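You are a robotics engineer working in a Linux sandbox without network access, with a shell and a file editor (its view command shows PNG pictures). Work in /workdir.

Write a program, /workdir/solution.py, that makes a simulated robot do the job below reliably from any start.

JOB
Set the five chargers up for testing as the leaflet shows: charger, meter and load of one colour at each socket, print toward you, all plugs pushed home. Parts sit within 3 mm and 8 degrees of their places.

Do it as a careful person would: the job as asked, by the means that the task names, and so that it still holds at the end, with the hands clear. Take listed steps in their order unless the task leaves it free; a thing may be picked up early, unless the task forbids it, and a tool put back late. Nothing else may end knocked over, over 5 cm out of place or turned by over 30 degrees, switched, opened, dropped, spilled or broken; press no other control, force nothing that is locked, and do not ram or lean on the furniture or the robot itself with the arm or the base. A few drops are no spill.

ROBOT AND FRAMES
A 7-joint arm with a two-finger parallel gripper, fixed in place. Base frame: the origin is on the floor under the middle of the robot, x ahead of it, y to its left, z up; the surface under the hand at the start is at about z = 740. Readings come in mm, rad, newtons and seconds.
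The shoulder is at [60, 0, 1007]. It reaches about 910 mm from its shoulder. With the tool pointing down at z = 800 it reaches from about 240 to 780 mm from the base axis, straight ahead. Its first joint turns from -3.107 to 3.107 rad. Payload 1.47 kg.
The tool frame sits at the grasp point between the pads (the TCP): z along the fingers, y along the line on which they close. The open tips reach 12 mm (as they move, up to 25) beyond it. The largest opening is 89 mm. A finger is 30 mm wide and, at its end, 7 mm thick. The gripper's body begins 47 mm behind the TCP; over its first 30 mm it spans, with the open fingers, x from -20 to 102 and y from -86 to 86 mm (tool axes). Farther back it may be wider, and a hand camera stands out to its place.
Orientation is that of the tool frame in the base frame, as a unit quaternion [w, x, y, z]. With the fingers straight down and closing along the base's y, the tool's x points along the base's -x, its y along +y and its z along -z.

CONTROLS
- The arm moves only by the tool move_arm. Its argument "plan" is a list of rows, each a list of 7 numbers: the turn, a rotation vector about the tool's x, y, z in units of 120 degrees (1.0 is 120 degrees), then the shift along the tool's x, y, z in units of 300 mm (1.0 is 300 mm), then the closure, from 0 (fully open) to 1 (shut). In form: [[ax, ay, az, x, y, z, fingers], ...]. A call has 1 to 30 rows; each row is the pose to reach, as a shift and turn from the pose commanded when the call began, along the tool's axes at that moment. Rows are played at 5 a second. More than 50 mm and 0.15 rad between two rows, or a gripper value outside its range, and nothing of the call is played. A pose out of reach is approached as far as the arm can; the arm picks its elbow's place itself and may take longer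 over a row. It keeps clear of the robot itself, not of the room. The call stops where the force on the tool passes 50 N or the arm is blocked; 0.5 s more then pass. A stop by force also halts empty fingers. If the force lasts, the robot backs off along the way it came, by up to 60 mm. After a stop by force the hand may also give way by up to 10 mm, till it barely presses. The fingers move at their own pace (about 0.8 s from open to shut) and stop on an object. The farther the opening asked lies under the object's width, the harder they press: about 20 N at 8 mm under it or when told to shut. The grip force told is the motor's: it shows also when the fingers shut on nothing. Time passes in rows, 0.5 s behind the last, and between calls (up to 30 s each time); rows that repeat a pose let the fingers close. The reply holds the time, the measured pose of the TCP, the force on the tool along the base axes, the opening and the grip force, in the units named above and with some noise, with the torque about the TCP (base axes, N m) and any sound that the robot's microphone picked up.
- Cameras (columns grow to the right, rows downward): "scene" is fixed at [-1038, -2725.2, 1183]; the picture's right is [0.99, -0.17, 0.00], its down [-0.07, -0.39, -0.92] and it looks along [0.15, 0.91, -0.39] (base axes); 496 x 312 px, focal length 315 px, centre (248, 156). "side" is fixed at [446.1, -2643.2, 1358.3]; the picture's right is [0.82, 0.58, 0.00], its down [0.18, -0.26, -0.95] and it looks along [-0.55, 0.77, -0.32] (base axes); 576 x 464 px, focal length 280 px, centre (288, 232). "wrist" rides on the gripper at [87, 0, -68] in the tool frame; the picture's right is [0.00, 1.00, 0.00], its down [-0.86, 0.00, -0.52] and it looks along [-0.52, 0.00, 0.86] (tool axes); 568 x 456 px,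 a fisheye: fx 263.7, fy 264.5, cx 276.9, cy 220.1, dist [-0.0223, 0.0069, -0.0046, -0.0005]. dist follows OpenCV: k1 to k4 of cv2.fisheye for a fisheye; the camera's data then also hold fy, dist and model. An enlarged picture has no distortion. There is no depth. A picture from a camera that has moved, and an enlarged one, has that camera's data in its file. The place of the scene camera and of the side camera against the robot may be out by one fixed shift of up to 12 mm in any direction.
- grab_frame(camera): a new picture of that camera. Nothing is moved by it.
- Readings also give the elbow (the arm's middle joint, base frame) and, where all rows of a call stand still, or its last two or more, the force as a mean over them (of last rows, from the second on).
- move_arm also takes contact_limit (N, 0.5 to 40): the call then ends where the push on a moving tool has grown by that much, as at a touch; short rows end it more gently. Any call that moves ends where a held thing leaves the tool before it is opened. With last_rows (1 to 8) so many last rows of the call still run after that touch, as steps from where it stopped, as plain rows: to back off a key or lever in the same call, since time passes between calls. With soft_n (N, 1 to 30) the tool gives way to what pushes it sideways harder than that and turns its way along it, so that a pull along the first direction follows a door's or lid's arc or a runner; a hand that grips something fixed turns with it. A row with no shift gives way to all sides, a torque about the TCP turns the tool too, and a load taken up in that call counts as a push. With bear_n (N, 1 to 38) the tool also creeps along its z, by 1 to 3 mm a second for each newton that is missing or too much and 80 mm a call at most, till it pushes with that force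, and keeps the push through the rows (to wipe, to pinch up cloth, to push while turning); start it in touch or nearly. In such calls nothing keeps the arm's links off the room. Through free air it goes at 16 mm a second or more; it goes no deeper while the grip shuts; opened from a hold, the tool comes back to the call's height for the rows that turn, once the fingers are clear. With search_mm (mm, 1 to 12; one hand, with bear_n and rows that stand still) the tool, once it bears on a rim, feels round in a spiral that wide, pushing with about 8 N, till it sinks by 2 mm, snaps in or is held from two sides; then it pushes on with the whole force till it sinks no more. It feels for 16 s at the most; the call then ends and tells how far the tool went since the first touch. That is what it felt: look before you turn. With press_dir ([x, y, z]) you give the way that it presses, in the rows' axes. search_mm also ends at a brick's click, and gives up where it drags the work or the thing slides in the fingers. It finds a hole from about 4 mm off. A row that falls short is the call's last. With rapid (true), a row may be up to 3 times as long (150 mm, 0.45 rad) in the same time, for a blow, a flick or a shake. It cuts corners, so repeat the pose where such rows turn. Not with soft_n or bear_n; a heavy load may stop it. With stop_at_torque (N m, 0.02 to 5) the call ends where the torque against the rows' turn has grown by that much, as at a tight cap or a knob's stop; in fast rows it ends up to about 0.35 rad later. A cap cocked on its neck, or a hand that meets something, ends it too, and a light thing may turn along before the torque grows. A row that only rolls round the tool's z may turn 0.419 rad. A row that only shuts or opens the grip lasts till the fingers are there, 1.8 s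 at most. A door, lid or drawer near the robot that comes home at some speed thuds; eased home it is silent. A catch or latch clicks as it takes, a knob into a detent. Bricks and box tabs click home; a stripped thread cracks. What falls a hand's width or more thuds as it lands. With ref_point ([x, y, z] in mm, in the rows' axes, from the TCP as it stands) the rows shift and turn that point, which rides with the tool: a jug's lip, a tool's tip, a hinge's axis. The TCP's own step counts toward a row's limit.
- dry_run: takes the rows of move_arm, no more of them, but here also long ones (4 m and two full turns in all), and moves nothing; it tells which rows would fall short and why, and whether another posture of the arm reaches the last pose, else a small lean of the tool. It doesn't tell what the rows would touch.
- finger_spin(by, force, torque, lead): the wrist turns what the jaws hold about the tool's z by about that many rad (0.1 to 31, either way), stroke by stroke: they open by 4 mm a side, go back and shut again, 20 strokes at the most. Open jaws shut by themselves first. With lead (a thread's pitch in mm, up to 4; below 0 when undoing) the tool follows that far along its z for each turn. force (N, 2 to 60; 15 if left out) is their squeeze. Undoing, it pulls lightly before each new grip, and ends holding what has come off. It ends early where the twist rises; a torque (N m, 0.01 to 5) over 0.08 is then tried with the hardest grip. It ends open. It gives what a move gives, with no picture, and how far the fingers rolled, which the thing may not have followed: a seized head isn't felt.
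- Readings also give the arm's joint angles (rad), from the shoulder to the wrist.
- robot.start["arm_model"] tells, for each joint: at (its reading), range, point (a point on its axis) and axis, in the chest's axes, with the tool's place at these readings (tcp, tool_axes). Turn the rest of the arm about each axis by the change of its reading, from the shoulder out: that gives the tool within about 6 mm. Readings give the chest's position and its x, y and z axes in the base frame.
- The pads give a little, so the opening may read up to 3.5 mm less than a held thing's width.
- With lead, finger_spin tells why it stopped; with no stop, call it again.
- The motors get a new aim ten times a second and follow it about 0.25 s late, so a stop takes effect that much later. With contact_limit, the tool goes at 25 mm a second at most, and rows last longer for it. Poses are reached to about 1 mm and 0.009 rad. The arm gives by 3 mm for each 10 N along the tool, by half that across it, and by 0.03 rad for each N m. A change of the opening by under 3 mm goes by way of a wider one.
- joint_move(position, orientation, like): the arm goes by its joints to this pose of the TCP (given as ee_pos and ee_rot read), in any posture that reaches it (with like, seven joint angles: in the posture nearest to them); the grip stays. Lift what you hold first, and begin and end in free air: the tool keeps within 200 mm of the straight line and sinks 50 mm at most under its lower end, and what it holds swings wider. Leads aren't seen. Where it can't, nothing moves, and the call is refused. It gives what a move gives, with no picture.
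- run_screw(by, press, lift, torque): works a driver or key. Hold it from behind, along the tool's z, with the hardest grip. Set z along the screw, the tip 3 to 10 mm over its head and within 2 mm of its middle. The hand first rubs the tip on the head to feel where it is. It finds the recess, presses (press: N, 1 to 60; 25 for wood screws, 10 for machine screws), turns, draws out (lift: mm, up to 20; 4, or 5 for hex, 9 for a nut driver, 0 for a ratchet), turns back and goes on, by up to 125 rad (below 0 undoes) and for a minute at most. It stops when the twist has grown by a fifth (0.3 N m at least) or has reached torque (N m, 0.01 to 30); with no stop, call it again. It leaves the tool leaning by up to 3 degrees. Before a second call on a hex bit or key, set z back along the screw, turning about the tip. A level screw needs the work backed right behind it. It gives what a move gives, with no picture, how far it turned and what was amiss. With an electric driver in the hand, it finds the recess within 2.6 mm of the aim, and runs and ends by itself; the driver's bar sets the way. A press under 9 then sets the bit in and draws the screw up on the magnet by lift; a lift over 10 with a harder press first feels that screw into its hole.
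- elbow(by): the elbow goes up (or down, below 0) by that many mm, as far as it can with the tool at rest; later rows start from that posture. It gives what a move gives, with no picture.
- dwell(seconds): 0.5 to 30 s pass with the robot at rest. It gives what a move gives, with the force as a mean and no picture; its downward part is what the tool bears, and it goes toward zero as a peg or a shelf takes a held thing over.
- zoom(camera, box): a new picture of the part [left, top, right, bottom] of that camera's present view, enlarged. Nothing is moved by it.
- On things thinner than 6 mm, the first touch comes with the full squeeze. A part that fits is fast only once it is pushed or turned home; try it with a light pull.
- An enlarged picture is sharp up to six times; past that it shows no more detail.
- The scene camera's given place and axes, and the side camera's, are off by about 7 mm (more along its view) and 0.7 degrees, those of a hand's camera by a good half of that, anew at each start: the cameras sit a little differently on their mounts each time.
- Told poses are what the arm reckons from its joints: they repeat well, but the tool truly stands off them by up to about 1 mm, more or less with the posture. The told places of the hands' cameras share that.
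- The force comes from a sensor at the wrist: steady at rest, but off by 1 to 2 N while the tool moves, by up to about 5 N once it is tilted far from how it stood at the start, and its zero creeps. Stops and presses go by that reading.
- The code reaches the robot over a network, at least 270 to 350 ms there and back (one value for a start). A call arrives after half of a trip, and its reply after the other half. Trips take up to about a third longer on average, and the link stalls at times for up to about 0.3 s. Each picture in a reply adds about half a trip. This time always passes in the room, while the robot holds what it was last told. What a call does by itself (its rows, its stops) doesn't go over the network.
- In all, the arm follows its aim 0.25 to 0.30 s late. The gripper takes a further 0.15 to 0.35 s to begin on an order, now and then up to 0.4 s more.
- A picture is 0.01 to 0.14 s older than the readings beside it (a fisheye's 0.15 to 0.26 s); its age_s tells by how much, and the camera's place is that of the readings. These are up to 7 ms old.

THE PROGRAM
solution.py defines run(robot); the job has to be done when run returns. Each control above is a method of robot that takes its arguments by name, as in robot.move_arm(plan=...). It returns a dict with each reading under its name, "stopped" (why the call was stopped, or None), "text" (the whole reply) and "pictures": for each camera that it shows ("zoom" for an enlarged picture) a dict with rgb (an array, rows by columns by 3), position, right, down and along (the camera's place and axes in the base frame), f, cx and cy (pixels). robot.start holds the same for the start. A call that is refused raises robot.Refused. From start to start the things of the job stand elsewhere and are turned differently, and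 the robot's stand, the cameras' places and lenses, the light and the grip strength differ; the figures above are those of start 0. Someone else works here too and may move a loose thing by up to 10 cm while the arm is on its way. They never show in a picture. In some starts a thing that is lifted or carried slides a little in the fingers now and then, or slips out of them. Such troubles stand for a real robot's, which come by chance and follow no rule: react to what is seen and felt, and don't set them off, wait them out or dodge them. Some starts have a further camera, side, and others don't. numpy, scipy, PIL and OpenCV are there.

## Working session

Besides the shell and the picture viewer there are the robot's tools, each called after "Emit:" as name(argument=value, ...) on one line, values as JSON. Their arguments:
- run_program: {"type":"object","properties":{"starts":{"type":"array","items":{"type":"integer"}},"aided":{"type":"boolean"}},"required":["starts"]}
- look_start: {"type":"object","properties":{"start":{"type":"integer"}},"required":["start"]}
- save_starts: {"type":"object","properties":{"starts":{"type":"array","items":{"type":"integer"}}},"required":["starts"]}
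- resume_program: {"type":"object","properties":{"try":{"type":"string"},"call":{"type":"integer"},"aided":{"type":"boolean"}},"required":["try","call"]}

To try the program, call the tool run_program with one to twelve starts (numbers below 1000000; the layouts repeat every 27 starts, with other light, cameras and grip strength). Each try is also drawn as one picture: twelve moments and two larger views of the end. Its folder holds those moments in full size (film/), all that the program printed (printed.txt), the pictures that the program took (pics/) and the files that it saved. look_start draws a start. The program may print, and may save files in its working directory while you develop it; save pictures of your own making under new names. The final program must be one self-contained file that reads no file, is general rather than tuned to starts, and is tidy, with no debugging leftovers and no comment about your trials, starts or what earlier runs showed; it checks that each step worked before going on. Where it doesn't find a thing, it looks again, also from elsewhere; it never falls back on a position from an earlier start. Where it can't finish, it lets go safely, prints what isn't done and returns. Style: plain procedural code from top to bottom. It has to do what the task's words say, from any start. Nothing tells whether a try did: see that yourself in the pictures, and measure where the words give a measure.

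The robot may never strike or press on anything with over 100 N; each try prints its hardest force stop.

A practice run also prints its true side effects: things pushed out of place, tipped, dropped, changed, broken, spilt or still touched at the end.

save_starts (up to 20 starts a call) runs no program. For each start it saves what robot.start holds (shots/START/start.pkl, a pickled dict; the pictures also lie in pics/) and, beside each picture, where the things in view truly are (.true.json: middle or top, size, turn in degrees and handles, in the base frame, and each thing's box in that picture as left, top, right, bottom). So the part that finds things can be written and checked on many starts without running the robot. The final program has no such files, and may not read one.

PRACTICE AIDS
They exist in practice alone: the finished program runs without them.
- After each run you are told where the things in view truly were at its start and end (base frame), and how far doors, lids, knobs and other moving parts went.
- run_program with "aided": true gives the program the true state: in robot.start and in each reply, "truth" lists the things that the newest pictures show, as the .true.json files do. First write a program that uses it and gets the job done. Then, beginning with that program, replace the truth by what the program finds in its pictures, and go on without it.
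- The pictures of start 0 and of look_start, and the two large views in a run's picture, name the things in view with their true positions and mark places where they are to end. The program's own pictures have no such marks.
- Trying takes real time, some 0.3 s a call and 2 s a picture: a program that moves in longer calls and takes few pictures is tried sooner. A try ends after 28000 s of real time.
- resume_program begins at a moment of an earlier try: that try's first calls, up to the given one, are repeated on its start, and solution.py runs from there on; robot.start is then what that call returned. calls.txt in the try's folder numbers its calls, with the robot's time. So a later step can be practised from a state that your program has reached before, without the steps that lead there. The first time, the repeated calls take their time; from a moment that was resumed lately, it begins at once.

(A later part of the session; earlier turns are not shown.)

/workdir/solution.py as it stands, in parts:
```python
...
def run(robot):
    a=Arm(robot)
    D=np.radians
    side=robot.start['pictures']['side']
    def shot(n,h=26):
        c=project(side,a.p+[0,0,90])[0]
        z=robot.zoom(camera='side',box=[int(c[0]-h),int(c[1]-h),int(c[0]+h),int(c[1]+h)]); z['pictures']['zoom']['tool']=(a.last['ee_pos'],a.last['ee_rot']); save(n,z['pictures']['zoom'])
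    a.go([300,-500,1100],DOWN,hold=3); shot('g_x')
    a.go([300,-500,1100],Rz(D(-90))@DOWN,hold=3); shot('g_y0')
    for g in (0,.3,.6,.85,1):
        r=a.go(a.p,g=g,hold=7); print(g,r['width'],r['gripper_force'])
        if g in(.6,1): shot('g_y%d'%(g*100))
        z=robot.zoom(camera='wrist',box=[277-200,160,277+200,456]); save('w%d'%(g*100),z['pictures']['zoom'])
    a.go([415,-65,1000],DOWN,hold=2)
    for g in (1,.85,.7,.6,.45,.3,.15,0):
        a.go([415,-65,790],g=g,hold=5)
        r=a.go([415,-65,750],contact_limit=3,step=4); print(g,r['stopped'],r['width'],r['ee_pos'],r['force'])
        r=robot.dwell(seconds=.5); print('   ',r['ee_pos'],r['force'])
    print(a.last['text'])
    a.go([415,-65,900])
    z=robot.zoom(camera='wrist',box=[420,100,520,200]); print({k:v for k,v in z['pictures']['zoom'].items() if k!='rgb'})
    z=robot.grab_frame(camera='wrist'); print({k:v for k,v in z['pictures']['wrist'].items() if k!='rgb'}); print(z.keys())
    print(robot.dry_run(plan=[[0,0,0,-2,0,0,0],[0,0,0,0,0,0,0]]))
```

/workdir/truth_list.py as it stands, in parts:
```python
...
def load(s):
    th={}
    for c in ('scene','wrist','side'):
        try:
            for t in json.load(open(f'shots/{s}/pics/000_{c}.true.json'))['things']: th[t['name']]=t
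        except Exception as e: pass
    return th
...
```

View /workdir/v/a.png

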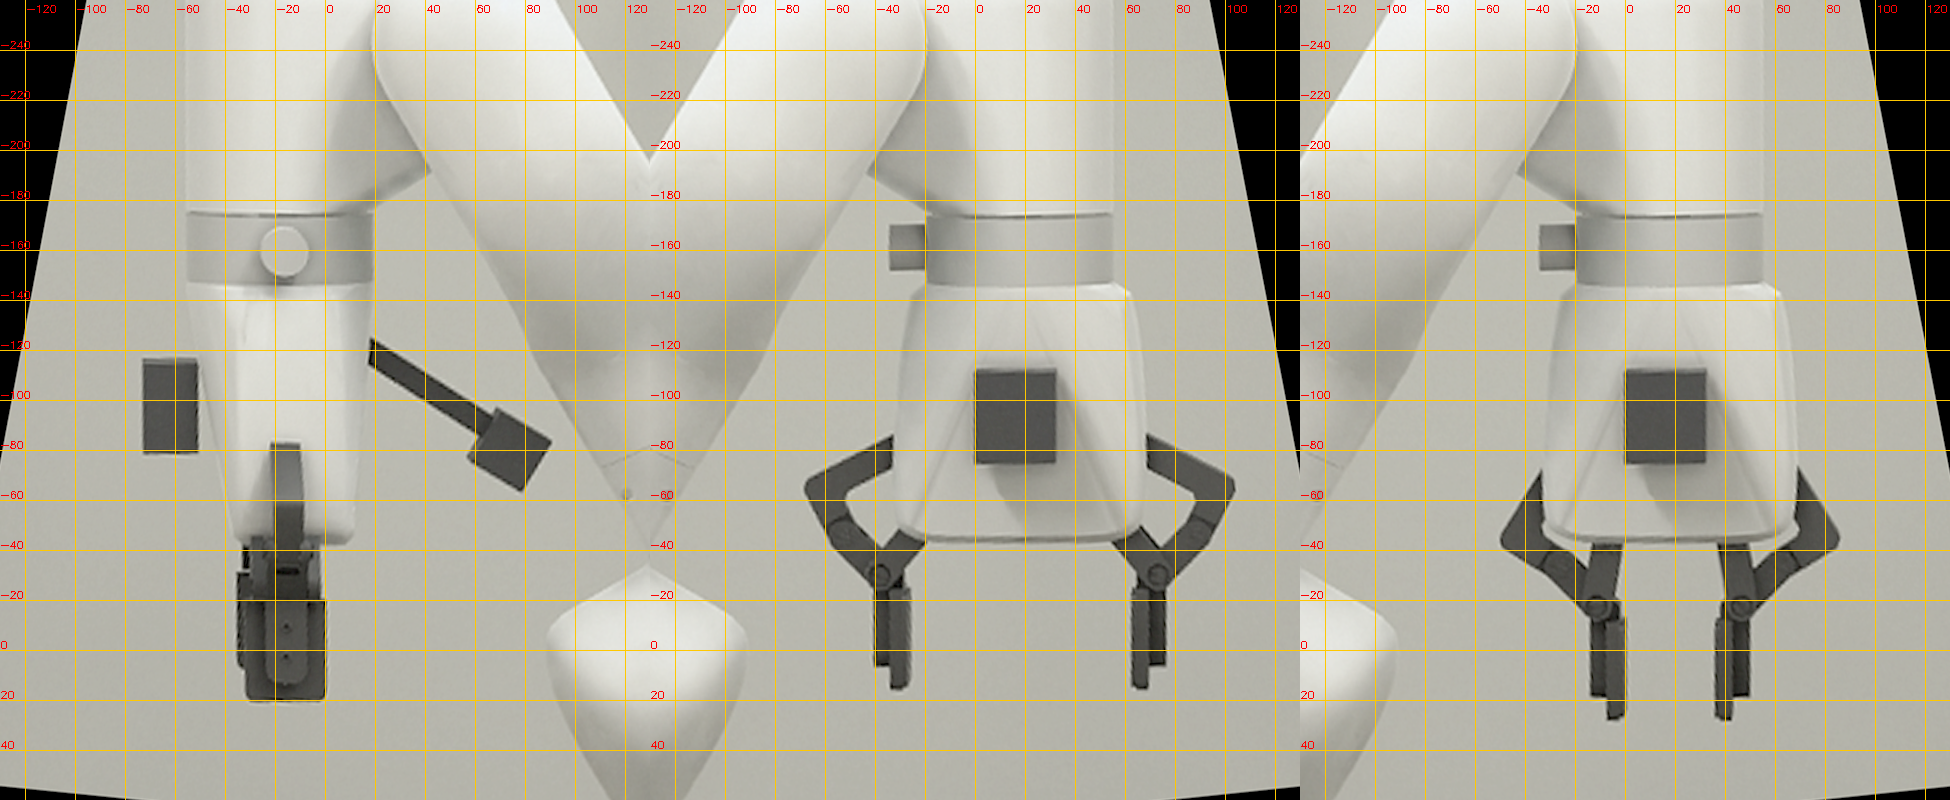

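```bash
cd /workdir; mkdir -p src; cat > src/a_geom.py <<'E'
import itertools
from types import SimpleNamespace

import cv2
import numpy as np
from scipy import ndimage
from scipy.optimize import least_squares
from scipy.spatial.transform import Rotation

# ---------------------------------------------------------------- poses and boxes

X, Y, Z = np.eye(3)
SIGNS = np.array(list(itertools.product((-1.0, 1.0), repeat=3)))


class Trouble(Exception):
    """A step did not work; the text tells what was seen or felt."""


def turn(axis, degrees):
    return Rotation.from_rotvec(np.multiply.outer(np.radians(degrees), axis)).as_matrix()


def pose(position=(0, 0, 0), rotation=np.eye(3)):
    position, rotation = np.asarray(position, float), np.asarray(rotation, float)
    T = np.zeros(np.broadcast_shapes(position.shape[:-1], rotation.shape[:-2]) + (4, 4))
    T[..., :3, :3], T[..., :3, 3], T[..., 3, 3] = rotation, position, 1
    return T


def inverse(T):
    R = np.swapaxes(T[..., :3, :3], -1, -2)
    return pose(-(R @ T[..., :3, 3:])[..., 0], R)


def apply(T, points):
    return np.asarray(points, float) @ np.swapaxes(T[..., :3, :3], -1, -2) + (
        T[:3, 3] if T.ndim == 2 else T[..., None, :3, 3])


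def shifted(T, by):
    return pose(by) @ T


def raised(T, height):
    return shifted(T, np.multiply.outer(height, Z))


def nudge(step):
    """The pose made of a shift (mm) and a rotation vector (rad)."""
    step = np.asarray(step, float)
    return pose(step[..., :3], Rotation.from_rotvec(step[..., 3:]).as_matrix())


def rotation_vector(R):
    return Rotation.from_matrix(R).as_rotvec()


def apart(A, B):
    """Distance (mm) and angle (degrees) between two poses."""
    angle = np.linalg.norm(rotation_vector(A[:3, :3].T @ B[:3, :3]))
    return np.linalg.norm(A[:3, 3] - B[:3, 3]), np.degrees(angle)


def unit(v):
    return v / (np.linalg.norm(v, axis=-1, keepdims=True) + 1e-12)


def boxes(*spans):
    """A set of boxes, as (poses, half sizes), from spans (x0, x1, y0, y1, z0, z1)."""
    spans = np.array(spans, float).reshape(-1, 3, 2)
    return pose(spans.mean(2)), np.abs(spans[..., 1] - spans[..., 0]) / 2


def placed(T, shape):
    return T @ shape[0], shape[1]


def joined(*shapes):
    return np.concatenate([s[0] for s in shapes]), np.concatenate([s[1] for s in shapes])


def corners(shape):
    return (np.einsum('bij,bkj->bki', shape[0][:, :3, :3], SIGNS * shape[1][:, None])
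            + shape[0][:, None, :3, 3]).reshape(-1, 3)


def point_gaps(points, shape):
    """Distance from each point to each box."""
    local = np.einsum('...bi,bij->...bj', points[..., None, :] - shape[0][:, :3, 3], shape[0][:, :3, :3])
    return np.linalg.norm(np.maximum(np.abs(local) - shape[1], 0), axis=-1)


def clearance(poses, shape, room, enough=30.0):
    """The least gap (below 0: overlap) between the room and the shape at each pose, by separating axes."""
    poses = poses.reshape(-1, 4, 4)
    gaps = np.full(len(poses), float(enough))
    for offset, a in zip(*shape):
        mine = poses @ offset
        n, m = np.nonzero(point_gaps(mine[:, :3, 3], room) < np.linalg.norm(a) + enough)
        if not len(n):
            continue
        back = np.swapaxes(mine[n, :3, :3], 1, 2)
        R, b = back @ room[0][m, :3, :3], room[1][m]
        t = (back @ (room[0][m, :3, 3] - mine[n, :3, 3])[..., None])[..., 0]
        Q = np.abs(R)
        gap = np.maximum((np.abs(t) - a - (Q @ b[..., None])[..., 0]).max(1),
                         (np.abs((t[:, None] @ R)[:, 0]) - b - a @ Q).max(1))
        for i, j in itertools.product(range(3), repeat=2):
            i1, i2, j1, j2 = (i + 1) % 3, (i + 2) % 3, (j + 1) % 3, (j + 2) % 3
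            length = np.sqrt(np.maximum(1 - Q[:, i, j] ** 2, 1e-9))
            along = (np.abs(t[:, i2] * R[:, i1, j] - t[:, i1] * R[:, i2, j]) - a[i1] * Q[:, i2, j]
                     - a[i2] * Q[:, i1, j] - b[:, j1] * Q[:, i, j2] - b[:, j2] * Q[:, i, j1]) / length
            gap = np.maximum(gap, np.where(length > 0.03, along, -np.inf))
        np.minimum.at(gaps, n, gap)
    return gaps


def hidden(eye, points, shape, slack=0.6):
    """Which points have one of the boxes between them and the eye."""
    if not len(shape[0]):
        return np.zeros(len(points), bool)
    R, centre = shape[0][:, :3, :3], shape[0][:, :3, 3]
    start = np.einsum('bi,bij->bj', eye - centre, R)
    way = np.einsum('ni,bij->nbj', points - eye, R) + 1e-9
    low, high = (-shape[1] - start) / way, (shape[1] - start) / way
    enter, leave = np.minimum(low, high).max(2), np.minimum(np.maximum(low, high).min(2), 1)
    return ((leave - np.maximum(enter, 0)) * np.linalg.norm(points - eye, axis=1)[:, None] > slack).any(1)

E
cat > src/c_arm.py <<'E'

# ---------------------------------------------------------------- the arm

FULL_OPENING = 88.8
TOOL_DOWN = np.diag([-1.0, 1.0, -1.0])
EYE = np.array([87.0, 0.0, -68.0])
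GAZE = unit(np.array([-0.52, 0.0, 0.86]))
PALM = boxes((-25, 25, -51, 51, -85, -46), (-36, 36, -51, 51, -150, -85), (-57, -33, -18, 18, -120, -77),
             (-42, 42, -52, 42, -290, -150), (74, 110, -17, 17, -102, -64), (30, 80, -8, 8, -130, -88))


def fingertip(opening):
    """How far the tips reach beyond the TCP; the fingers swing on an arc."""
    return -34.5 + np.sqrt(59.6 ** 2 - (opening / 2 - 7.0) ** 2)


def fingers(opening):
    tip, side = fingertip(opening), opening / 2
    spans = [(16, 0, 7, -39, 0), (9, 7, 14, -48, -8), (14, 3, 19, -62, -38), (8, 14, 30, -72, -44),
             (8, 28, 45, -95, -58)]
    return boxes(*[(-x, x, s * (side + y0), s * (side + y1), tip + z0, tip + z1)
                   for x, y0, y1, z0, z1 in spans for s in (-1, 1)])


def hand(opening):
    return joined(fingers(opening), PALM)


def forward(w, q):
    """Tool poses, joint points and joint axes at joint angles q (n by 7)."""
    T, points, axes = pose(np.tile(w.chest, (len(q), 1))), [], []
    for i, (point, axis) in enumerate(zip(w.arm['point'], unit(w.arm['axis']))):
        points.append(T[:, :3, :3] @ point + T[:, :3, 3])
        axes.append(T[:, :3, :3] @ axis)
        K, angle = np.cross(np.eye(3), axis), (q[:, i] - w.arm['at'][i])[:, None, None]
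        R = np.eye(3) + np.sin(angle) * K + (1 - np.cos(angle)) * (K @ K)
        T = T @ pose(point - R @ point, R)
    return T @ pose(w.arm['tcp'], w.arm['tool_axes'].T), np.stack(points, 1), np.stack(axes, 1)


def solve_joints(w, tools, seeds=None):
    """Joint angles for tool poses, elbow up or near the seeds, and whether each pose is reached."""
    tools = tools.reshape(-1, 4, 4)
    low, high = w.arm['range'].T + [[0.06], [-0.06]]
    if seeds is None:
        wrist = tools[:, :3, 3] - 250 * tools[:, :3, 2] - w.shoulder
        q = np.tile([0.0, 0.0, 0.0, 1.8, 0.0, 1.3, 0.0], (len(tools), 1))
        q[:, 0] = np.arctan2(wrist[:, 1], wrist[:, 0])
        twist = np.swapaxes(forward(w, q)[0][:, :3, :3], 1, 2) @ tools[:, :3, :3]
        q[:, 6] = np.arctan2(twist[:, 1, 0] - twist[:, 0, 1], twist[:, 0, 0] + twist[:, 1, 1])
    else:
        q = np.array(np.broadcast_to(seeds, (len(tools), 7)))
    freedom = np.array([1, 1, 0.15, 1, 1, 1, 1])
    for step in range(45):
        T, points, axes = forward(w, q)
        miss = np.hstack([(tools[:, :3, 3] - T[:, :3, 3]) / 300,
                          rotation_vector(tools[:, :3, :3] @ np.swapaxes(T[:, :3, :3], 1, 2))])
        if np.abs(miss).max() < 2e-4:
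            break
        J = np.concatenate([np.cross(axes, T[:, None, :3, 3] - points) / 300, axes], 2) * freedom[:, None]
        gram = np.swapaxes(J, 1, 2) @ J + 1e-3 * np.eye(6)
        change = freedom * (J @ np.linalg.solve(gram, miss[..., None]))[..., 0]
        q = q + change / np.maximum(1, np.abs(change).max(1, keepdims=True) / 0.35)
        if seeds is None and step < 25:
            q[:, 6] = (q[:, 6] + np.pi) % (2 * np.pi) - np.pi
            q[:, :6] = np.clip(q[:, :6], low[:6], high[:6])
        else:
            q = np.clip(q, low, high)
    return q, np.abs(miss).max(1) < 2e-3


def links_clear(w, q, room):
    """Whether the arm keeps off the room, and the hand off the arm, at joint angles q."""
    T, points, axes = forward(w, q)
    elbow, wrist = points[:, 3], points[:, 5]
    bend = wrist - 343 * axes[:, 4]
    share = np.linspace(0, 1, 6)[:, None, None]
    upper = np.swapaxes(w.shoulder + share * (elbow - w.shoulder), 0, 1)
    fore = np.swapaxes(bend + share * (wrist - bend), 0, 1)
    base = np.broadcast_to(w.shoulder - np.outer([80, 160, 240], Z), (len(q), 3, 3))
    off_room = point_gaps(np.concatenate([upper[:, 3:], fore], 1), room).min((1, 2)) > 68
    body = apply(inverse(T), np.concatenate([base, upper, fore[:, :4]], 1))
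    off_hand = point_gaps(body, hand(FULL_OPENING)).min((1, 2)) > 58
    folded = np.linalg.norm(wrist[:, None] - np.concatenate([base, upper[:, :2]], 1), axis=2).min(1) < 135
    return off_room & off_hand & ~folded


def note(w, reply):
    """Keep the readings of a reply."""
    a, b, c, d = reply['ee_rot']
    w.tool = pose(reply['ee_pos'], Rotation.from_quat([b, c, d, a]).as_matrix())
    w.joints, w.force = np.array(reply['joint angles']), np.array(reply['force'])
    w.opening, w.squeeze, w.reply = reply['width'], reply['gripper_force'], reply
    return reply


def rows_to(w, target, pace, rest):
    step = inverse(w.aim) @ target
    shift, spin = step[:3, 3], rotation_vector(step[:3, :3])
    count = max(1, np.ceil(np.linalg.norm(shift) / pace), np.ceil(np.linalg.norm(spin) / 0.12))
    count = int(min(count, 30 - rest))
    shares = [i / count for i in range(1, count + 1)] + [1.0] * rest
    return [[*map(float, spin * s / np.radians(120)), *map(float, shift * s / 300), w.closure] for s in shares]


def move(w, target, pace=25.0, rest=1, **options):
    """Move the tool along a straight line. Returns why it was stopped, or None."""
    reply = note(w, w.robot.move_arm(plan=rows_to(w, target, pace, rest), **options))
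    distance, angle = apart(w.tool, target)
    short = distance > 3 + 0.35 * np.linalg.norm(w.force) or angle > 3
    w.aim = w.tool if reply['stopped'] or short else target
    return reply['stopped'] or ('fell short' if short else None)


def set_opening(w, opening):
    w.closure = float(np.clip(1 - opening / FULL_OPENING, 0, 1))
    move(w, w.aim, rest=4)


def carried_shape(w):
    shape = hand(max(w.opening, 0))
    return joined(shape, placed(w.grip, KINDS[w.held.kind].solid)) if w.held else shape


def swing_is_clear(w, start, end, room):
    q = start + np.linspace(0, 1, int(np.abs(end - start).max() / 0.04) + 3)[:, None] * (end - start)
    tools = forward(w, q)[0]
    path = tools[:, :3, 3]
    line = unit(path[-1] - path[0])
    bulge = np.linalg.norm(np.cross(path - path[0], line), axis=1).max()
    gaps = clearance(tools, carried_shape(w), room)
    return (bulge < 170 and path[:, 2].min() > min(path[0, 2], path[-1, 2]) - 40
            and gaps.min() > min(25, gaps[0] - 2, gaps[-1] - 2) and links_clear(w, q[1:], room).all())


def swing(w, q):
    tool = forward(w, q[None])[0][0]
    b, c, d, a = Rotation.from_matrix(tool[:3, :3]).as_quat()
    try:
        reply = note(w, w.robot.joint_move(position=tool[:3, 3].tolist(), like=q.tolist(),
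                                           orientation=[float(v) for v in (a, b, c, d)]))
    except w.robot.Refused as refusal:
        raise Trouble(f'the arm refused a move: {refusal}')
    w.aim = w.tool if reply['stopped'] else tool
    if reply['stopped']:
        raise Trouble(f"a move was stopped: {reply['stopped']}")


def travel(w, target, q=None):
    """Bring the tool to a pose in free air, by way of raised postures where the direct way is not clear."""
    if q is None:
        (q,), (reached,) = solve_joints(w, target)
        if not reached:
            raise Trouble('a pose is out of reach')
    room, start = obstacles(w), w.joints

    def aloft(joints, share):
        high = np.array([joints[0] + 0.7 * joints[2], -0.35, 0.0, 1.95, 0.0, 1.45, joints[6]])
        return joints + share * (high - joints)

    for a, b in sorted(itertools.product((0, 0.4, 1), repeat=2), key=sum):
        up, down = aloft(start, a), aloft(q, b)
        for pieces in (1, 2, 4):
            stops = [up + (down - up) * i / pieces for i in range(pieces + 1)]
            stops = [start] * (a > 0) + stops + [q] * (b > 0)
            if all(swing_is_clear(w, p, r, room) for p, r in zip(stops, stops[1:])):
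                for stop in stops[1:]:
                    swing(w, stop)
                return
    raise Trouble('no clear way to a pose')

E
cat > src/d_cam.py <<'E'

# ---------------------------------------------------------------- pictures

def told_camera(picture):
    U, _, V = np.linalg.svd(np.column_stack([picture['right'], picture['down'], picture['along']]))
    return pose(picture['position'], U @ V)


def view_of(w, picture):
    """A picture with its camera's pose, corrected for how the camera sits on its mount."""
    told = told_camera(picture)
    return SimpleNamespace(rgb=picture['rgb'].astype(np.float32), told=told, tool=w.tool, opening=w.opening,
                           camera=w.tool @ w.mount @ inverse(w.tool) @ told, dist=picture.get('dist'),
                           f=np.array([picture['f'], picture.get('fy', picture['f'])]),
                           centre=np.array([picture['cx'], picture['cy']]) - 0.5)


def project(view, points):
    local = (points - view.camera[:3, 3]) @ view.camera[:3, :3]
    if view.dist is None:
        return view.centre + view.f * local[..., :2] / np.maximum(local[..., 2:], 1)
    radius = np.linalg.norm(local[..., :2], axis=-1, keepdims=True) + 1e-9
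    angle = np.minimum(np.arctan2(radius, local[..., 2:]), 1.5)
    bent = angle * np.polyval([*view.dist[::-1], 1], angle ** 2)
    return view.centre + view.f * bent * local[..., :2] / radius


def sample(image, pixels):
    """Image values at pixel positions of any shape; zero outside the image."""
    flat = pixels.reshape(-1, 2).astype(np.float32)
    grid = np.vstack([flat, np.zeros((-len(flat) % 256, 2), np.float32)]).reshape(-1, 256, 2)
    values = cv2.remap(image, grid, None, cv2.INTER_LINEAR).reshape(-1, *image.shape[2:])
    return values[:len(flat)].reshape(*pixels.shape[:-1], *image.shape[2:])


def wide_view(w):
    w.wide = view_of(w, w.robot.grab_frame(camera='wrist')['pictures']['wrist'])
    return w.wide


def close_view(w, point, radius):
    """An enlarged picture of what lies within a radius of a point."""
    w.wide.camera = w.tool @ w.mount @ inverse(w.wide.tool) @ w.wide.told
    middle = project(w.wide, np.asarray(point, float))
    half = np.clip(w.wide.f[0] * np.arctan2(radius, np.linalg.norm(point - w.wide.camera[:3, 3])), 40, 150)
    middle = np.clip(middle, half, np.array(w.wide.rgb.shape[1::-1]) - half)
    box = [int(v) for v in (*(middle - half), *(middle + half))]
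    return view_of(w, w.robot.zoom(camera='wrist', box=box)['pictures']['zoom'])


def looking_pose(point, distance, heading, slant, roll=0.0):
    """The tool pose whose camera looks at a point, slanted from straight down toward a heading (degrees)."""
    lean = np.degrees(np.arctan2(-GAZE[0], GAZE[2]))
    R = turn(Z, heading) @ turn(Y, -slant) @ turn(Z, roll) @ TOOL_DOWN @ turn(Y, lean)
    return pose(point - R @ (distance * GAZE + EYE), R)


def bearing(w, point):
    return np.degrees(np.arctan2(point[1] - w.shoulder[1], point[0] - w.shoulder[0]))


def go_and_settle(w, target, q=None):
    travel(w, target, q)
    note(w, w.robot.dwell(seconds=0.5))


def map_of(view, frame, xs, ys, height):
    """The picture laid out on a level plane, rows along the frame's x and columns along its y."""
    grid = np.stack(np.broadcast_arrays(xs[:, None], ys[None], height), -1)
    return sample(view.rgb, project(view, apply(frame, grid)))


# ---------------------------------------------------------------- finding the strip

def ring_response(plan, grain):
    """How much a map looks like a bright socket ring on a dark ground, at each place."""
    light = np.log(plan.max(2) + 12)
    reach = int(28 / grain)
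    radius = grain * np.hypot(*np.mgrid[-reach:reach + 1, -reach:reach + 1])

    def mean(middle, half):
        kernel = np.clip((half - np.abs(radius - middle)) / grain + 0.5, 0, 1).astype(np.float32)
        return cv2.filter2D(light, -1, kernel / kernel.sum())

    return mean(RING_RADIUS, 1.2) - np.maximum(mean(RING_RADIUS - 5, 2), mean(RING_RADIUS + 5, 1.5))


def spot_strip(w, view):
    """The fixture's frame from one wide picture, and how clearly its five rings show."""
    grain = 1.5
    xs, ys = [view.camera[i, 3] + np.arange(-450, 450, grain) for i in (0, 1)]
    response = ring_response(map_of(view, pose(), xs, ys, w.table + STRIP_TOP), grain)
    response = np.clip(ndimage.maximum_filter(response, 3), 0, 0.4)
    best = (0, None)
    for heading in np.arange(0, 180, 1.0):
        across = turn(Z, heading)[:2, 1]
        total = sum(np.sqrt(np.roll(response, tuple(np.rint(-y * across / grain).astype(int)), (0, 1)))
                    for y in SOCKETS)
        i, j = np.unravel_index(total.argmax(), total.shape)
        if total[i, j] > best[0]:
            away = turn(Z, heading)[:2, 0] @ [xs[i], ys[j]] > 0
            best = (total[i, j], pose([xs[i], ys[j], w.table], turn(Z, heading + (0 if away else 180))))
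    return best[1], (best[0] / len(SOCKETS)) ** 2


def ring_pixels(w, view, leeway):
    """The sockets that a view shows whole, as (index, pixel of the ring's middle)."""
    grain, found = 0.25, []
    span = np.arange(-28 - leeway, 28.01 + leeway, grain)
    for index, y in enumerate(SOCKETS):
        rim = apply(w.fixture, [0, y, STRIP_TOP] + turn(Z, np.arange(0, 360, 30.0)) @ X * (RING_RADIUS + 7))
        pixels = project(view, rim)
        if (pixels.min() < 0 or pixels.max() > len(view.rgb)
                or hidden(view.camera[:3, 3], rim, placed(view.tool, hand(view.opening))).any()):
            continue
        margin = int(28 / grain)
        response = ring_response(map_of(view, w.fixture, span, span + y, STRIP_TOP), grain)
        response = response[margin:-margin, margin:-margin]
        if response.max() > 0.15:
            peak = np.array(ndimage.center_of_mass(np.maximum(response - 0.8 * response.max(), 0)))
            middle = [*(peak * grain - leeway + [0, y]), STRIP_TOP]
            found.append((index, project(view, apply(w.fixture, middle))))
    return found


def calibrate(w, sightings):
    """Fit the camera's seat on its mount and the fixture's frame to the rings seen from several sides."""
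    first = w.fixture

    def unpack(p):
        return (pose(EYE) @ nudge([*p[:3], *p[3:6] / 200]) @ pose(-EYE),
                first @ nudge([*p[6:9], 0, 0, p[9] / 200]))

    def misfit(p):
        mount, fixture = unpack(p)
        errors = [p[:3] / 25, p[3:6] / 10]
        for view, rings in sightings:
            view.camera = view.tool @ mount @ inverse(view.tool) @ view.told
            for index, pixel in rings:
                middle = apply(fixture, [0, SOCKETS[index], STRIP_TOP])
                errors.append((project(view, middle) - pixel) / view.f * np.linalg.norm(middle - view.camera[:3, 3]))
        return np.concatenate(errors)

    fit = least_squares(misfit, np.zeros(10), loss='soft_l1', f_scale=0.5)
    w.mount, w.fixture = unpack(fit.x)
    w.table = w.fixture[2, 3]
    return np.sqrt(np.mean(misfit(fit.x)[6:] ** 2))


def find_strip(w):
    """Find the strip from high up, then measure it and the camera from close by."""
    ahead = bearing(w, w.tool[:3, 3])
    for offset in (0, -30, 30, -60, 60, -90, 90):
        spot = w.shoulder * [1, 1, 0] + turn(Z, ahead + offset) @ [500, 0, w.table + STRIP_TOP]
        go_and_settle(w, looking_pose(spot, 380, ahead + offset, 15))
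        frame, clearness = spot_strip(w, wide_view(w))
        print('strip', offset, clearness)
        if clearness < 0.15:
            continue
        w.fixture, sightings = frame, []
        heading = np.degrees(np.arctan2(frame[1, 0], frame[0, 0]))
        for y, side, slant, roll in ((0, 0, 20, 0), (90, 0, 35, 0), (-90, 0, 35, 0), (60, 80, 31, 0),
                                     (-60, -80, 31, 0), (0, 0, 5, 0), (0, 150, 25, 0), (0, -150, 25, 0)):
            spot = apply(w.fixture, [0, y, STRIP_TOP])
            try:
                go_and_settle(w, looking_pose(spot, 230, heading + side, slant, roll))
            except Trouble as trouble:
                print(y, side, trouble)
                continue
            view = close_view(w, spot, 125)
            sightings.append((view, ring_pixels(w, view, 14)))
        error = calibrate(w, sightings)
        print('calib', error, [len(rings) for _, rings in sightings])
        if sum(len(rings) > 1 for _, rings in sightings) >= 4 and error < 1.5:
            w.sightings = sightings
            return
    raise Trouble('the strip was not found')

E
cat > src/b_models.py <<'E'

# ---------------------------------------------------------------- the equipment

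STRIP_TOP = 50.0
RING_RADIUS = 20.1
SOCKETS = np.array([130.0, 65.0, 0.0, -65.0, -130.0])
FIXTURE = boxes((-215, 105, -400, 400, 0, 8), (-42, 42, -180, 180, 8, 50), (-160, -140, -150, 150, 8, 72),
                (140, 400, -400, 400, 0, 130), (200, 400, -400, 400, 0, 270))

def obstacles(w):
    table = boxes((-1500, 1500, -1500, 1500, w.table - 100, w.table))
    return table if w.fixture is None else joined(table, placed(w.fixture, FIXTURE))

E
cat > src/z_main.py <<'E'

def new_world(robot):
    start = robot.start
    w = SimpleNamespace(robot=robot, arm={key: np.array(value) for key, value in start['arm_model'].items()},
                        chest=np.array(start['chest position']), mount=pose(), table=740.0, fixture=None,
                        closure=0.0, held=None, grip=None, parts={})
    w.shoulder = w.chest + w.arm['point'][0]
    note(w, start)
    w.aim, w.wide = w.tool, view_of(w, start['pictures']['wrist'])
    return w
E
cat > build.sh <<'E'
#!/bin/bash
cd /workdir; cat src/*.py > sol.py
E
chmod +x build.sh; ./build.sh
cat > t3.py <<'E'
from sol import *
import pickle,time
class Rb: pass
for s in (0,1,2):
    r=Rb(); r.start=pickle.load(open(f'shots/{s}/start.pkl','rb')); w=new_world(r)
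    print(forward(w,w.joints[None])[0][0].round(3)[:3], w.tool[:3,3])
    t=time.time(); print(spot_strip(w,w.wide)[0][:3].round(2),spot_strip(w,w.wide)[1],time.time()-t)
    T=looking_pose(np.array([503,-65,790.]),230,0,20); t=time.time(); q,ok=solve_joints(w,T); print(q.round(2),ok,time.time()-t,links_clear(w,q,obstacles(w)))
print([fingertip(o) for o in (0,14,36,88.8)])
E
python3 t3.py
```

```text
[[-1.000000e+00  0.000000e+00 -0.000000e+00  4.661370e+02]
 [ 0.000000e+00  1.000000e+00 -1.000000e-03  9.341600e+01]
 [ 0.000000e+00 -1.000000e-03 -1.000000e+00  1.005559e+03]] [ 466.3   94.1 1006. ]
[[  1.    0.    0.  497.2]
 [  0.    1.    0.  -67.4]
 [  0.    0.    1.  740. ]] 0.36749938 0.538510799407959
[[-0.13  0.1  -0.    2.02 -0.03  1.21  3.02]] [ True] 0.00540614128112793 [ True]
[[-1.000000e+00  5.000000e-03  2.000000e-03  4.486610e+02]
 [ 5.000000e-03  1.000000e+00  1.000000e-03 -2.795060e+02]
 [-2.000000e-03  1.000000e-03 -1.000000e+00  1.104857e+03]] [ 448.6 -279.7 1104. ]
[[ 6.900e-01  7.200e-01  0.000e+00  2.697e+02]
 [-7.200e-01  6.900e-01  0.000e+00 -4.353e+02]
 [ 0.000e+00  0.000e+00  1.000e+00  7.400e+02]] 0.15601364 0.5065290927886963
[[-0.13  0.1  -0.    2.02 -0.03  1.21  3.02]] [ True] 0.0026814937591552734 [ True]
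[[-1.000000e+00 -1.000000e-03  0.000000e+00  4.630690e+02]
 [-1.000000e-03  1.000000e+00  1.000000e-03  1.093000e+01]
 [-0.000000e+00  1.000000e-03 -1.000000e+00  1.010529e+03]] [ 463.3   10.6 1010.9]
[[ 6.900e-01 -7.200e-01  0.000e+00  4.030e+02]
 [ 7.200e-01  6.900e-01  0.000e+00  3.719e+02]
 [ 0.000e+00  0.000e+00  1.000e+00  7.400e+02]] 0.24431677 0.48404812812805176
[[-0.14  0.1  -0.    2.02 -0.03  1.21  3.02]] [ True] 0.002250194549560547 [ True]
[np.float64(24.687498680042225), np.float64(25.1), np.float64(24.07610434298273), np.float64(11.904741137086418)]
```

```bash
cd /workdir; python3 - <<'E'
import re
s=open('src/c_arm.py').read()
a=s.index('def forward(w, q):'); b=s.index('def links_clear')
new='''def forward(w, q):
    """Tool poses, joint points and joint axes at joint angles q (n by 7)."""
    T, points, axes = pose(np.tile(w.chest, (len(q), 1))), [], []
    for point, axis, angle in zip(w.arm['point'], unit(w.arm['axis']), (q - w.arm['at']).T):
        points.append(T[:, :3, :3] @ point + T[:, :3, 3])
        axes.append(T[:, :3, :3] @ axis)
        R = spin(axis, angle)
        T = T @ pose(point - R @ point, R)
    return T @ pose(w.arm['tcp'], w.arm['tool_axes'].T), np.stack(points, 1), np.stack(axes, 1)


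def angle_about(axis, a, b):
    return np.arctan2(dot(axis, np.cross(a, b)), dot(a, b) - dot(a, axis) * dot(b, axis))


def angles_giving(axis, a, b, value):
    """The two turns of a about the axis after which its product with b has the value (nan if none)."""
    fixed = dot(a, axis) * dot(b, axis)
    cosine = (value - fixed) / (np.hypot(dot(a, b) - fixed, dot(axis, np.cross(a, b))) + 1e-12)
    spread = np.arccos(np.where(np.abs(cosine) <= 1, cosine, np.nan))
    return angle_about(axis, a, b) + np.stack([spread, -spread])


def postures(w, tool):
    """All joint angles that reach a tool pose, in closed form for a sweep of the last joint."""
    p, k, (low, high) = w.arm['point'], unit(w.arm['axis']), w.arm['range'].T
    whole = shifted(tool, -w.chest) @ inverse(pose(w.arm['tcp'], w.arm['tool_axes'].T))
    q7 = np.linspace(low[6], high[6], 160) - w.arm['at'][6]
    undo = spin(k[6], -q7)
    R6, reach = whole[:3, :3] @ undo, apply(whole, undo @ (p[5] - p[6]) + p[6]) - p[0]
    fore, upper = p[5] - p[3], p[0] - p[3]
    q4 = angles_giving(k[3], fore, upper, (fore @ fore + upper @ upper - dot(reach, reach)) / 2)
    q4 = ((q4 + w.arm['at'][3] + np.pi / 2) % (2 * np.pi) - np.pi / 2).max(0) - w.arm['at'][3]
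    R4, line = spin(k[3], q4), unit(reach)
    folded = unit(R4 @ fore - upper)
    R3 = spin(unit(np.cross(folded, line)), np.arccos(np.clip(dot(folded, line), -1, 1)))
    R3 = spin(line, angles_giving(line, R3 @ R4 @ k[4], R6 @ k[5], k[4] @ k[5])) @ R3
    q2 = angles_giving(k[1], k[2], k[0], R3 @ k[2] @ k[0])
    q1 = angle_about(k[0], spin(k[1], q2) @ k[2], R3 @ k[2])
    q3 = angle_about(k[2], k[1], spin(k[1], -q2) @ spin(k[0], -q1) @ R3 @ k[1])
    rest = np.swapaxes(R3 @ R4, -1, -2) @ R6
    q5 = angle_about(k[4], k[5], rest @ k[5])
    q6 = angle_about(k[5], k[4], spin(k[4], -q5) @ rest @ k[4])
    q = np.stack(np.broadcast_arrays(q1, q2, q3, q4, q5, q6, q7), -1).reshape(-1, 7) + w.arm['at']
    q = (q + np.pi) % (2 * np.pi) - np.pi
    return q[((q > low + 0.08) & (q < high - 0.08)).all(1)]


def best_posture(w, tools, room):
    """Joint angles for the first of some tool poses, from which the others follow by small changes; or None."""
    tools = tools.reshape(-1, 4, 4)
    q = postures(w, tools[0])
    if not len(q):
        return None
    points = forward(w, q)[1]
    line = unit(points[:, 5] - w.shoulder)
    swivel = angle_about(line, Z, points[:, 3] - w.shoulder)
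    margin = np.minimum(q - w.arm['range'][:, 0], w.arm['range'][:, 1] - q)
    cost = (swivel ** 2 + 8 * (np.maximum(0.45 - margin, 0) ** 2).sum(1) + 0.08 * np.abs(q[:, [2, 4]]).sum(1)
            + 0.04 * np.abs(q - w.joints).sum(1))
    order = np.argsort(cost)
    q = q[order[np.abs(swivel[order]) < 1.4][:60]]
    q = first = q[links_clear(w, q, room)] if len(q) else q
    for tool in tools[1:]:
        others = postures(w, tool)
        if not len(others) or not len(q):
            return None
        change = np.abs(q[:, None] - others).max(2)
        q = others[change.argmin(1)]
        good = (change.min(1) < 0.7) & links_clear(w, q, room)
        q, first = q[good], first[good]
    return first[0] if len(first) else None


'''
s=s[:a]+new+s[b:]
s=s.replace('''def travel(w, target, q=None):
    """Bring the tool to a pose in free air, by way of raised postures where the direct way is not clear."""
    if q is None:
        (q,), (reached,) = solve_joints(w, target)
        if not reached:
            raise Trouble('a pose is out of reach')
    room, start = obstacles(w), w.joints

    def aloft(joints, share):
        high = np.array([joints[0] + 0.7 * joints[2], -0.35, 0.0, 1.95, 0.0, 1.45, joints[6]])
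''','''def travel(w, target, q=None):
    """Bring the tool to a pose in free air, by way of raised postures where the direct way is not clear."""
    room, start = obstacles(w), w.joints
    q = best_posture(w, target, room) if q is None else q
    if q is None:
        raise Trouble('a pose is out of reach')

    def aloft(joints, share):
        wrist = forward(w, joints[None])[1][0, 5] - w.shoulder
        high = np.array([np.arctan2(wrist[1], wrist[0]), -0.3, 0.0, 1.85, 0.0, 1.55, joints[6]])
''')
s=s.replace("shift, spin = step","shift, twist = step").replace("np.linalg.norm(spin)","np.linalg.norm(twist)").replace("map(float, spin * s","map(float, twist * s")
open('src/c_arm.py','w').write(s)
s=open('src/a_geom.py').read()
s=s.replace('''def turn(axis, degrees):
    return Rotation.from_rotvec(np.multiply.outer(np.radians(degrees), axis)).as_matrix()
''','''def dot(a, b):
    return (a * b).sum(-1)


def unit(v):
    return v / (np.linalg.norm(v, axis=-1, keepdims=True) + 1e-12)


def spin(axis, angle):
    """Rotation matrices about unit axes by angles in rad."""
    K, angle = np.cross(np.eye(3), axis[..., None, :]), np.asarray(angle)[..., None, None]
    return np.eye(3) + np.sin(angle) * K + (1 - np.cos(angle)) * (K @ K)


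def turn(axis, degrees):
    return spin(axis, np.radians(degrees))
''').replace('''def unit(v):
    return v / (np.linalg.norm(v, axis=-1, keepdims=True) + 1e-12)


def boxes''','def boxes')
open('src/a_geom.py','w').write(s)
E
./build.sh; cat > t3.py <<'E'
from sol import *
import pickle,time
class Rb: pass
for s in (0,1):
    r=Rb(); r.start=pickle.load(open(f'shots/{s}/start.pkl','rb')); w=new_world(r)
    for T in (looking_pose(np.array([503,-65,790.]),230,0,20),pose([500,0,830],TOOL_DOWN@turn(Y,-45)),pose([700,0,830],TOOL_DOWN),pose([500,0,830],turn(Z,90)@TOOL_DOWN@turn(Y,-45))):
        t=time.time(); q=postures(w,T); t1=time.time()-t; F=forward(w,q)[0]
        t=time.time(); b=best_posture(w,T,obstacles(w)); print(len(q),np.abs(F-T).max().round(3),round(t1,4),b.round(2),round(time.time()-t,4), T[:3,2].round(2))
E
python3 t3.py
cat > solution.py <<'E'
import sys; sys.path.insert(0,'/workdir')
from sol import *
import pickle
def run(robot):
    w=new_world(robot)
    find_strip(w)
    print(w.fixture[:3].round(3), w.mount[:3].round(4))
    heading=np.degrees(np.arctan2(w.fixture[1,0],w.fixture[0,0]))
    views=[]
    for x,y in ((-100,300),(30,300),(-150,100),(-150,-100),(-100,-300),(30,-300),(60,0)):
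      for side in (-60,40):
        spot=apply(w.fixture,[x,y,20])
        try: go_and_settle(w,looking_pose(spot,260,heading+side,25))
        except Trouble as e: print(x,y,e); continue
        views.append(close_view(w,spot,130))
    w.robot=None; pickle.dump((w,views),open('d.pkl','wb'))
E
```

```text
130 0.126 0.002 [ 1.11  0.4  -1.38  2.01  0.36  1.27  2.71] 0.0054 [-0.19  0.   -0.98]Traceback (most recent call last):
  File "/workdir/t3.py", line 8, in <module>
    t=time.time(); b=best_posture(w,T,obstacles(w)); print(len(q),np.abs(F-T).max().round(3),round(t1,4),b.round(2),round(time.time()-t,4), T[:3,2].round(2))
                                                                  ~~~~~~~~~~~~~~~^^
    return umr_maximum(a, axis, None, out, keepdims, initial, where)
ValueError: zero-size array to reduction operation maximum which has no identity
```

Emit:
run_program(starts=[0])

```text
start 0: the program crashed; ended at 226 s after 120 calls; force stops 0; side effects: none; picture: runs/008_start0/film.png
truly, at the start (base frame, mm): white wall charger middle [557.0, 194.0, 760.0], turned 144.0 degrees; blue wall charger middle [377.0, 399.0, 752.0], turned -22.0 degrees; red wall charger middle [392.0, 175.0, 765.0], turned -157.0 degrees; green wall charger middle [307.0, 117.0, 760.0], turned -113.0 degrees; yellow wall charger middle [278.0, 216.0, 757.0], turned 2.0 degrees; white usb meter middle [353.0, 0.0, 782.0], turned -90.0 degrees; blue usb meter middle [353.0, -130.0, 782.0], turned -90.0 degrees; red usb meter middle [353.0, -195.0, 782.0], turned -90.0 degrees; green usb meter middle [353.0, 65.0, 782.0], turned -90.0 degrees; yellow usb meter middle [353.0, -65.0, 782.0], turned -90.0 degrees; white test load middle [311.0, -344.0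, 772.0], turned 0.0 degrees; blue test load middle [384.0, -402.0, 772.0], turned -155.0 degrees; red test load middle [568.0, -376.0, 772.0], turned 7.0 degrees; green test load middle [487.0, -403.0, 772.0], turned 100.0 degrees; yellow test load middle [429.0, -249.0, 772.0], turned 159.0 degrees; black test strip middle [503.0, -65.0, 769.0], turned -90.0 degrees
truly, at the end (base frame, mm): white wall charger middle [557.0, 194.0, 760.0], turned 144.0 degrees; blue wall charger middle [377.0, 399.0, 752.0], turned -22.0 degrees; red wall charger middle [392.0, 175.0, 765.0], turned -157.0 degrees; green wall charger middle [307.0, 117.0, 760.0], turned -113.0 degrees; yellow wall charger middle [278.0, 216.0, 757.0], turned 2.0 degrees; white usb meter middle [353.0, 0.0, 782.0], turned -90.0 degrees; blue usb meter middle [353.0, -130.0, 782.0], turned -90.0 degrees; red usb meter middle [353.0, -195.0, 782.0], turned -90.0 degrees; green usb meter middle [353.0, 65.0, 782.0], turned -90.0 degrees; yellow usb meter middle [353.0, -65.0, 782.0], turned -90.0 degrees; blue test load middle [384.0, -402.0, 772.0], turned -155.0 degrees; red test load middle [568.0, -376.0, 772.0], turned 7.0 degrees; yellow test load middle [429.0, -249.0, 772.0], turned 159.0 degrees
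strip 0 0.3371029
  return _methods._mean(a, axis=axis, dtype=dtype,
  ret = ret.dtype.type(ret / rcount)
calib nan [0, 0, 0, 0, 0, 0, 0, 0]
strip -30 0.38234156
calib nan [0, 0, 0, 0, 0, 0, 0, 0]
strip 30 0.1867891
calib nan [0, 0, 0, 0, 0, 0, 0, 0]
strip -60 0.38063625
calib nan [0, 0, 0, 0, 0, 0, 0, 0]
strip 60 0.110142834
strip -90 0.14094369
strip 90 0.05006612
Traceback (most recent call last):
  File "solution.py", line 6, in run
    find_strip(w)
    ~~~~~~~~~~^^^
  File "/workdir/sol.py", line 531, in find_strip
    raise Trouble('the strip was not found')
sol.Trouble: the strip was not found
```

```bash
cd /workdir; python3 - <<'E'
s=open('src/c_arm.py').read()
s=s.replace('''             (-42, 42, -52, 42, -290, -150), (74, 110, -17, 17, -102, -64), (30, 80, -8, 8, -130, -88))
''','''             (-42, 42, -52, 42, -290, -150))
CAMERA = boxes((74, 110, -17, 17, -102, -64), (30, 80, -8, 8, -130, -88))
''').replace("return joined(fingers(opening), PALM)","return joined(fingers(opening), PALM, CAMERA)")
open('src/c_arm.py','w').write(s)
s=open('src/d_cam.py').read()
s=s.replace("placed(view.tool, hand(view.opening))","hand_in(view)")
s=s.replace('''def wide_view(w):''','''def hand_in(view):
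    return placed(view.tool, joined(fingers(view.opening), PALM))


def wide_view(w):''')
open('src/d_cam.py','w').write(s)
E
./build.sh; cat > t3.py <<'E'
from sol import *
import pickle,time
class Rb: pass
r=Rb(); r.start=pickle.load(open(f'shots/0/start.pkl','rb')); w=new_world(r)
for x,y in ((500,0),(500,100),(600,0),(650,50)):
  for t in (-15,-30,-45,-60):
    T=pose([x,y,830],TOOL_DOWN@turn(Y,t))
    q=postures(w,T); b=best_posture(w,T,obstacles(w)); print(x,y,t,len(q),None if b is None else b.round(2))
E
python3 t3.py; cat runs/008_start0/pics/$(ls runs/008_start0/pics | grep zoom.json | head -1)
```

```text
500 0 -15 112 [ 0.56  0.41 -0.74  2.02 -2.6  -0.61 -0.52]
500 0 -30 64 [ 0.29  0.14 -0.49  2.37 -2.25 -0.2  -1.02]
500 0 -45 0 None
500 0 -60 0 None
500 100 -15 97 [ 0.86  0.47 -0.79  1.96 -2.64 -0.63 -0.21]
500 100 -30 112 [ 1.2   0.32 -1.13  2.31 -2.23 -0.26 -0.67]
500 100 -45 0 None
500 100 -60 0 None
600 0 -15 152 [ 2.24 -0.47 -2.24  2.16 -0.72  0.52 -2.63]
600 0 -30 218 [-0.26  0.28  0.16  2.37 -0.66 -0.03 -2.59]
600 0 -45 244 [-0.7   0.37  0.62  2.18 -2.61  0.15 -0.75]
600 0 -60 4 [ 0.96  0.43 -0.91  2.37  2.97  0.55  0.48]
650 50 -15 130 [-0.46  0.51  0.58  1.96 -0.55  0.55 -2.67]
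650 50 -30 204 [-0.02  0.39  0.04  2.18 -0.53  0.05 -2.59]
650 50 -45 407 [ 0.55  0.51 -0.54  2.33 -0.31 -0.45 -2.63]
650 50 -60 351 [ 2.32 -0.6  -2.23  2.21 -2.74  0.59 -0.75]
{"position": [419.6, -67.0, 1007.9], "right": [-0.0012, 1.0, -0.0042], "down": [0.941, 0.0026, 0.3385], "along": [0.3385, -0.0036, -0.941], "f": 466.2, "cx": 286.3, "cy": 289.4, "age_s": 0.165}
```

```bash
cd /workdir; python3 - <<'E'
s=open('src/c_arm.py').read()
s=s.replace("q4 = ((q4 + w.arm['at'][3] + np.pi / 2) % (2 * np.pi) - np.pi / 2).max(0) - w.arm['at'][3]","q4 = q4[0]")
s=s.replace("""    q4 = angles_giving(k[3], fore, upper, (fore @ fore + upper @ upper - dot(reach, reach)) / 2)
    q4 = q4[0]""","""    q4 = angles_giving(k[3], fore, upper, (fore @ fore + upper @ upper - dot(reach, reach)) / 2)[1]""")
open('src/c_arm.py','w').write(s)
E
./build.sh; python3 t3.py | head -8; cat > t4.py <<'E'
from sol import *
import pickle,time
class Rb: pass
L=[]
for s in range(40):
    r=Rb(); r.start=pickle.load(open(f'shots/{s}/start.pkl','rb')); w=new_world(r)
    C=inverse(w.tool)@w.wide.told; L.append([*C[:3,3],*C[:3,2],*C[:3,0]])
L=np.array(L); np.set_printoptions(suppress=True,precision=4,linewidth=150); print(L.mean(0),L.std(0),L[:3])
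E
python3 t4.py
```

```text
500 0 -15 200 [ 1.62 -0.28 -1.69  2.53 -0.7   0.39 -2.63]
500 0 -30 318 [ 0.65  0.04 -0.8   2.72 -0.67 -0.16 -2.59]
500 0 -45 374 [ 1.56 -0.33 -1.69  2.56 -2.63  0.28 -0.83]
500 0 -60 334 None
500 100 -15 181 [ 2.13 -0.16 -1.94  2.5  -0.55  0.37 -2.48]
500 100 -30 298 [ 1.56  0.17 -1.34  2.71 -0.27 -0.12 -2.59]
500 100 -45 375 [ 1.42  0.4  -1.09  2.83 -0.02 -0.6  -2.63]
500 100 -60 320 [ 0.28  0.04  0.03  2.67 -2.69  0.65 -0.21]
[ 86.5094  -0.0309 -68.9691  -0.5173  -0.0002   0.8558  -0.       1.       0.0002] [0.641  0.5642 0.5471 0.0009 0.001  0.0005 0.001  0.     0.0011] [[ 86.1      0.5    -68.9     -0.5175  -0.0007   0.8557   0.0007   1.       0.0013]
 [ 85.9012   0.1942 -68.8994  -0.5173  -0.001    0.8558  -0.0014   1.       0.0003]
 [ 85.6616  -0.2    -69.2715  -0.5154  -0.0019   0.8569  -0.0015   1.       0.0014]]
```

Emit:
run_program(starts=[0])

```text
start 0: the program ran to its end; ended at 165 s after 69 calls; force stops 0; side effects: none; picture: runs/009_start0/film.png
truly, at the start (base frame, mm): white wall charger middle [557.0, 194.0, 760.0], turned 144.0 degrees; blue wall charger middle [377.0, 399.0, 752.0], turned -22.0 degrees; red wall charger middle [392.0, 175.0, 765.0], turned -157.0 degrees; green wall charger middle [307.0, 117.0, 760.0], turned -113.0 degrees; yellow wall charger middle [278.0, 216.0, 757.0], turned 2.0 degrees; white usb meter middle [353.0, 0.0, 782.0], turned -90.0 degrees; blue usb meter middle [353.0, -130.0, 782.0], turned -90.0 degrees; red usb meter middle [353.0, -195.0, 782.0], turned -90.0 degrees; green usb meter middle [353.0, 65.0, 782.0], turned -90.0 degrees; yellow usb meter middle [353.0, -65.0, 782.0], turned -90.0 degrees; white test load middle [311.0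, -344.0, 772.0], turned 0.0 degrees; blue test load middle [384.0, -402.0, 772.0], turned -155.0 degrees; red test load middle [568.0, -376.0, 772.0], turned 7.0 degrees; green test load middle [487.0, -403.0, 772.0], turned 100.0 degrees; yellow test load middle [429.0, -249.0, 772.0], turned 159.0 degrees; black test strip middle [503.0, -65.0, 769.0], turned -90.0 degrees
truly, at the end (base frame, mm): white wall charger middle [557.0, 194.0, 760.0], turned 144.0 degrees; blue wall charger middle [377.0, 399.0, 752.0], turned -22.0 degrees; red wall charger middle [392.0, 175.0, 765.0], turned -157.0 degrees; green wall charger middle [307.0, 117.0, 760.0], turned -113.0 degrees; yellow wall charger middle [278.0, 216.0, 757.0], turned 2.0 degrees; white usb meter middle [353.0, 0.0, 782.0], turned -90.0 degrees; blue usb meter middle [353.0, -130.0, 782.0], turned -90.0 degrees; red usb meter middle [353.0, -195.0, 782.0], turned -90.0 degrees; green usb meter middle [353.0, 65.0, 782.0], turned -90.0 degrees; yellow usb meter middle [353.0, -65.0, 782.0], turned -90.0 degrees; blue test load middle [384.0, -402.0, 772.0], turned -155.0 degrees; red test load middle [568.0, -376.0, 772.0], turned 7.0 degrees; green test load middle [487.0, -403.0, 772.0], turned 100.0 degrees; yellow test load middle [429.0, -249.0, 772.0], turned 159.0 degrees; black test strip middle [503.0, -65.0, 769.0], turned -90.0 degrees; grey test board middle [448.0, -65.0, 754.0], turned -90.0 degrees
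strip 0 0.34143516
calib 0.5650156656336623 [3, 3, 3, 3, 3, 3, 3, 3]
[[ 1.00000e+00  1.00000e-03  0.00000e+00  5.03459e+02]
 [-1.00000e-03  1.00000e+00  0.00000e+00 -6.44000e+01]
 [ 0.00000e+00  0.00000e+00  1.00000e+00  7.41011e+02]] [[ 9.9990e-01 -2.8000e-03 -1.1500e-02 -3.4071e+00]
 [ 2.8000e-03  1.0000e+00  4.0000e-04 -2.4600e-01]
 [ 1.1500e-02 -4.0000e-04  9.9990e-01 -9.6980e-01]]
```

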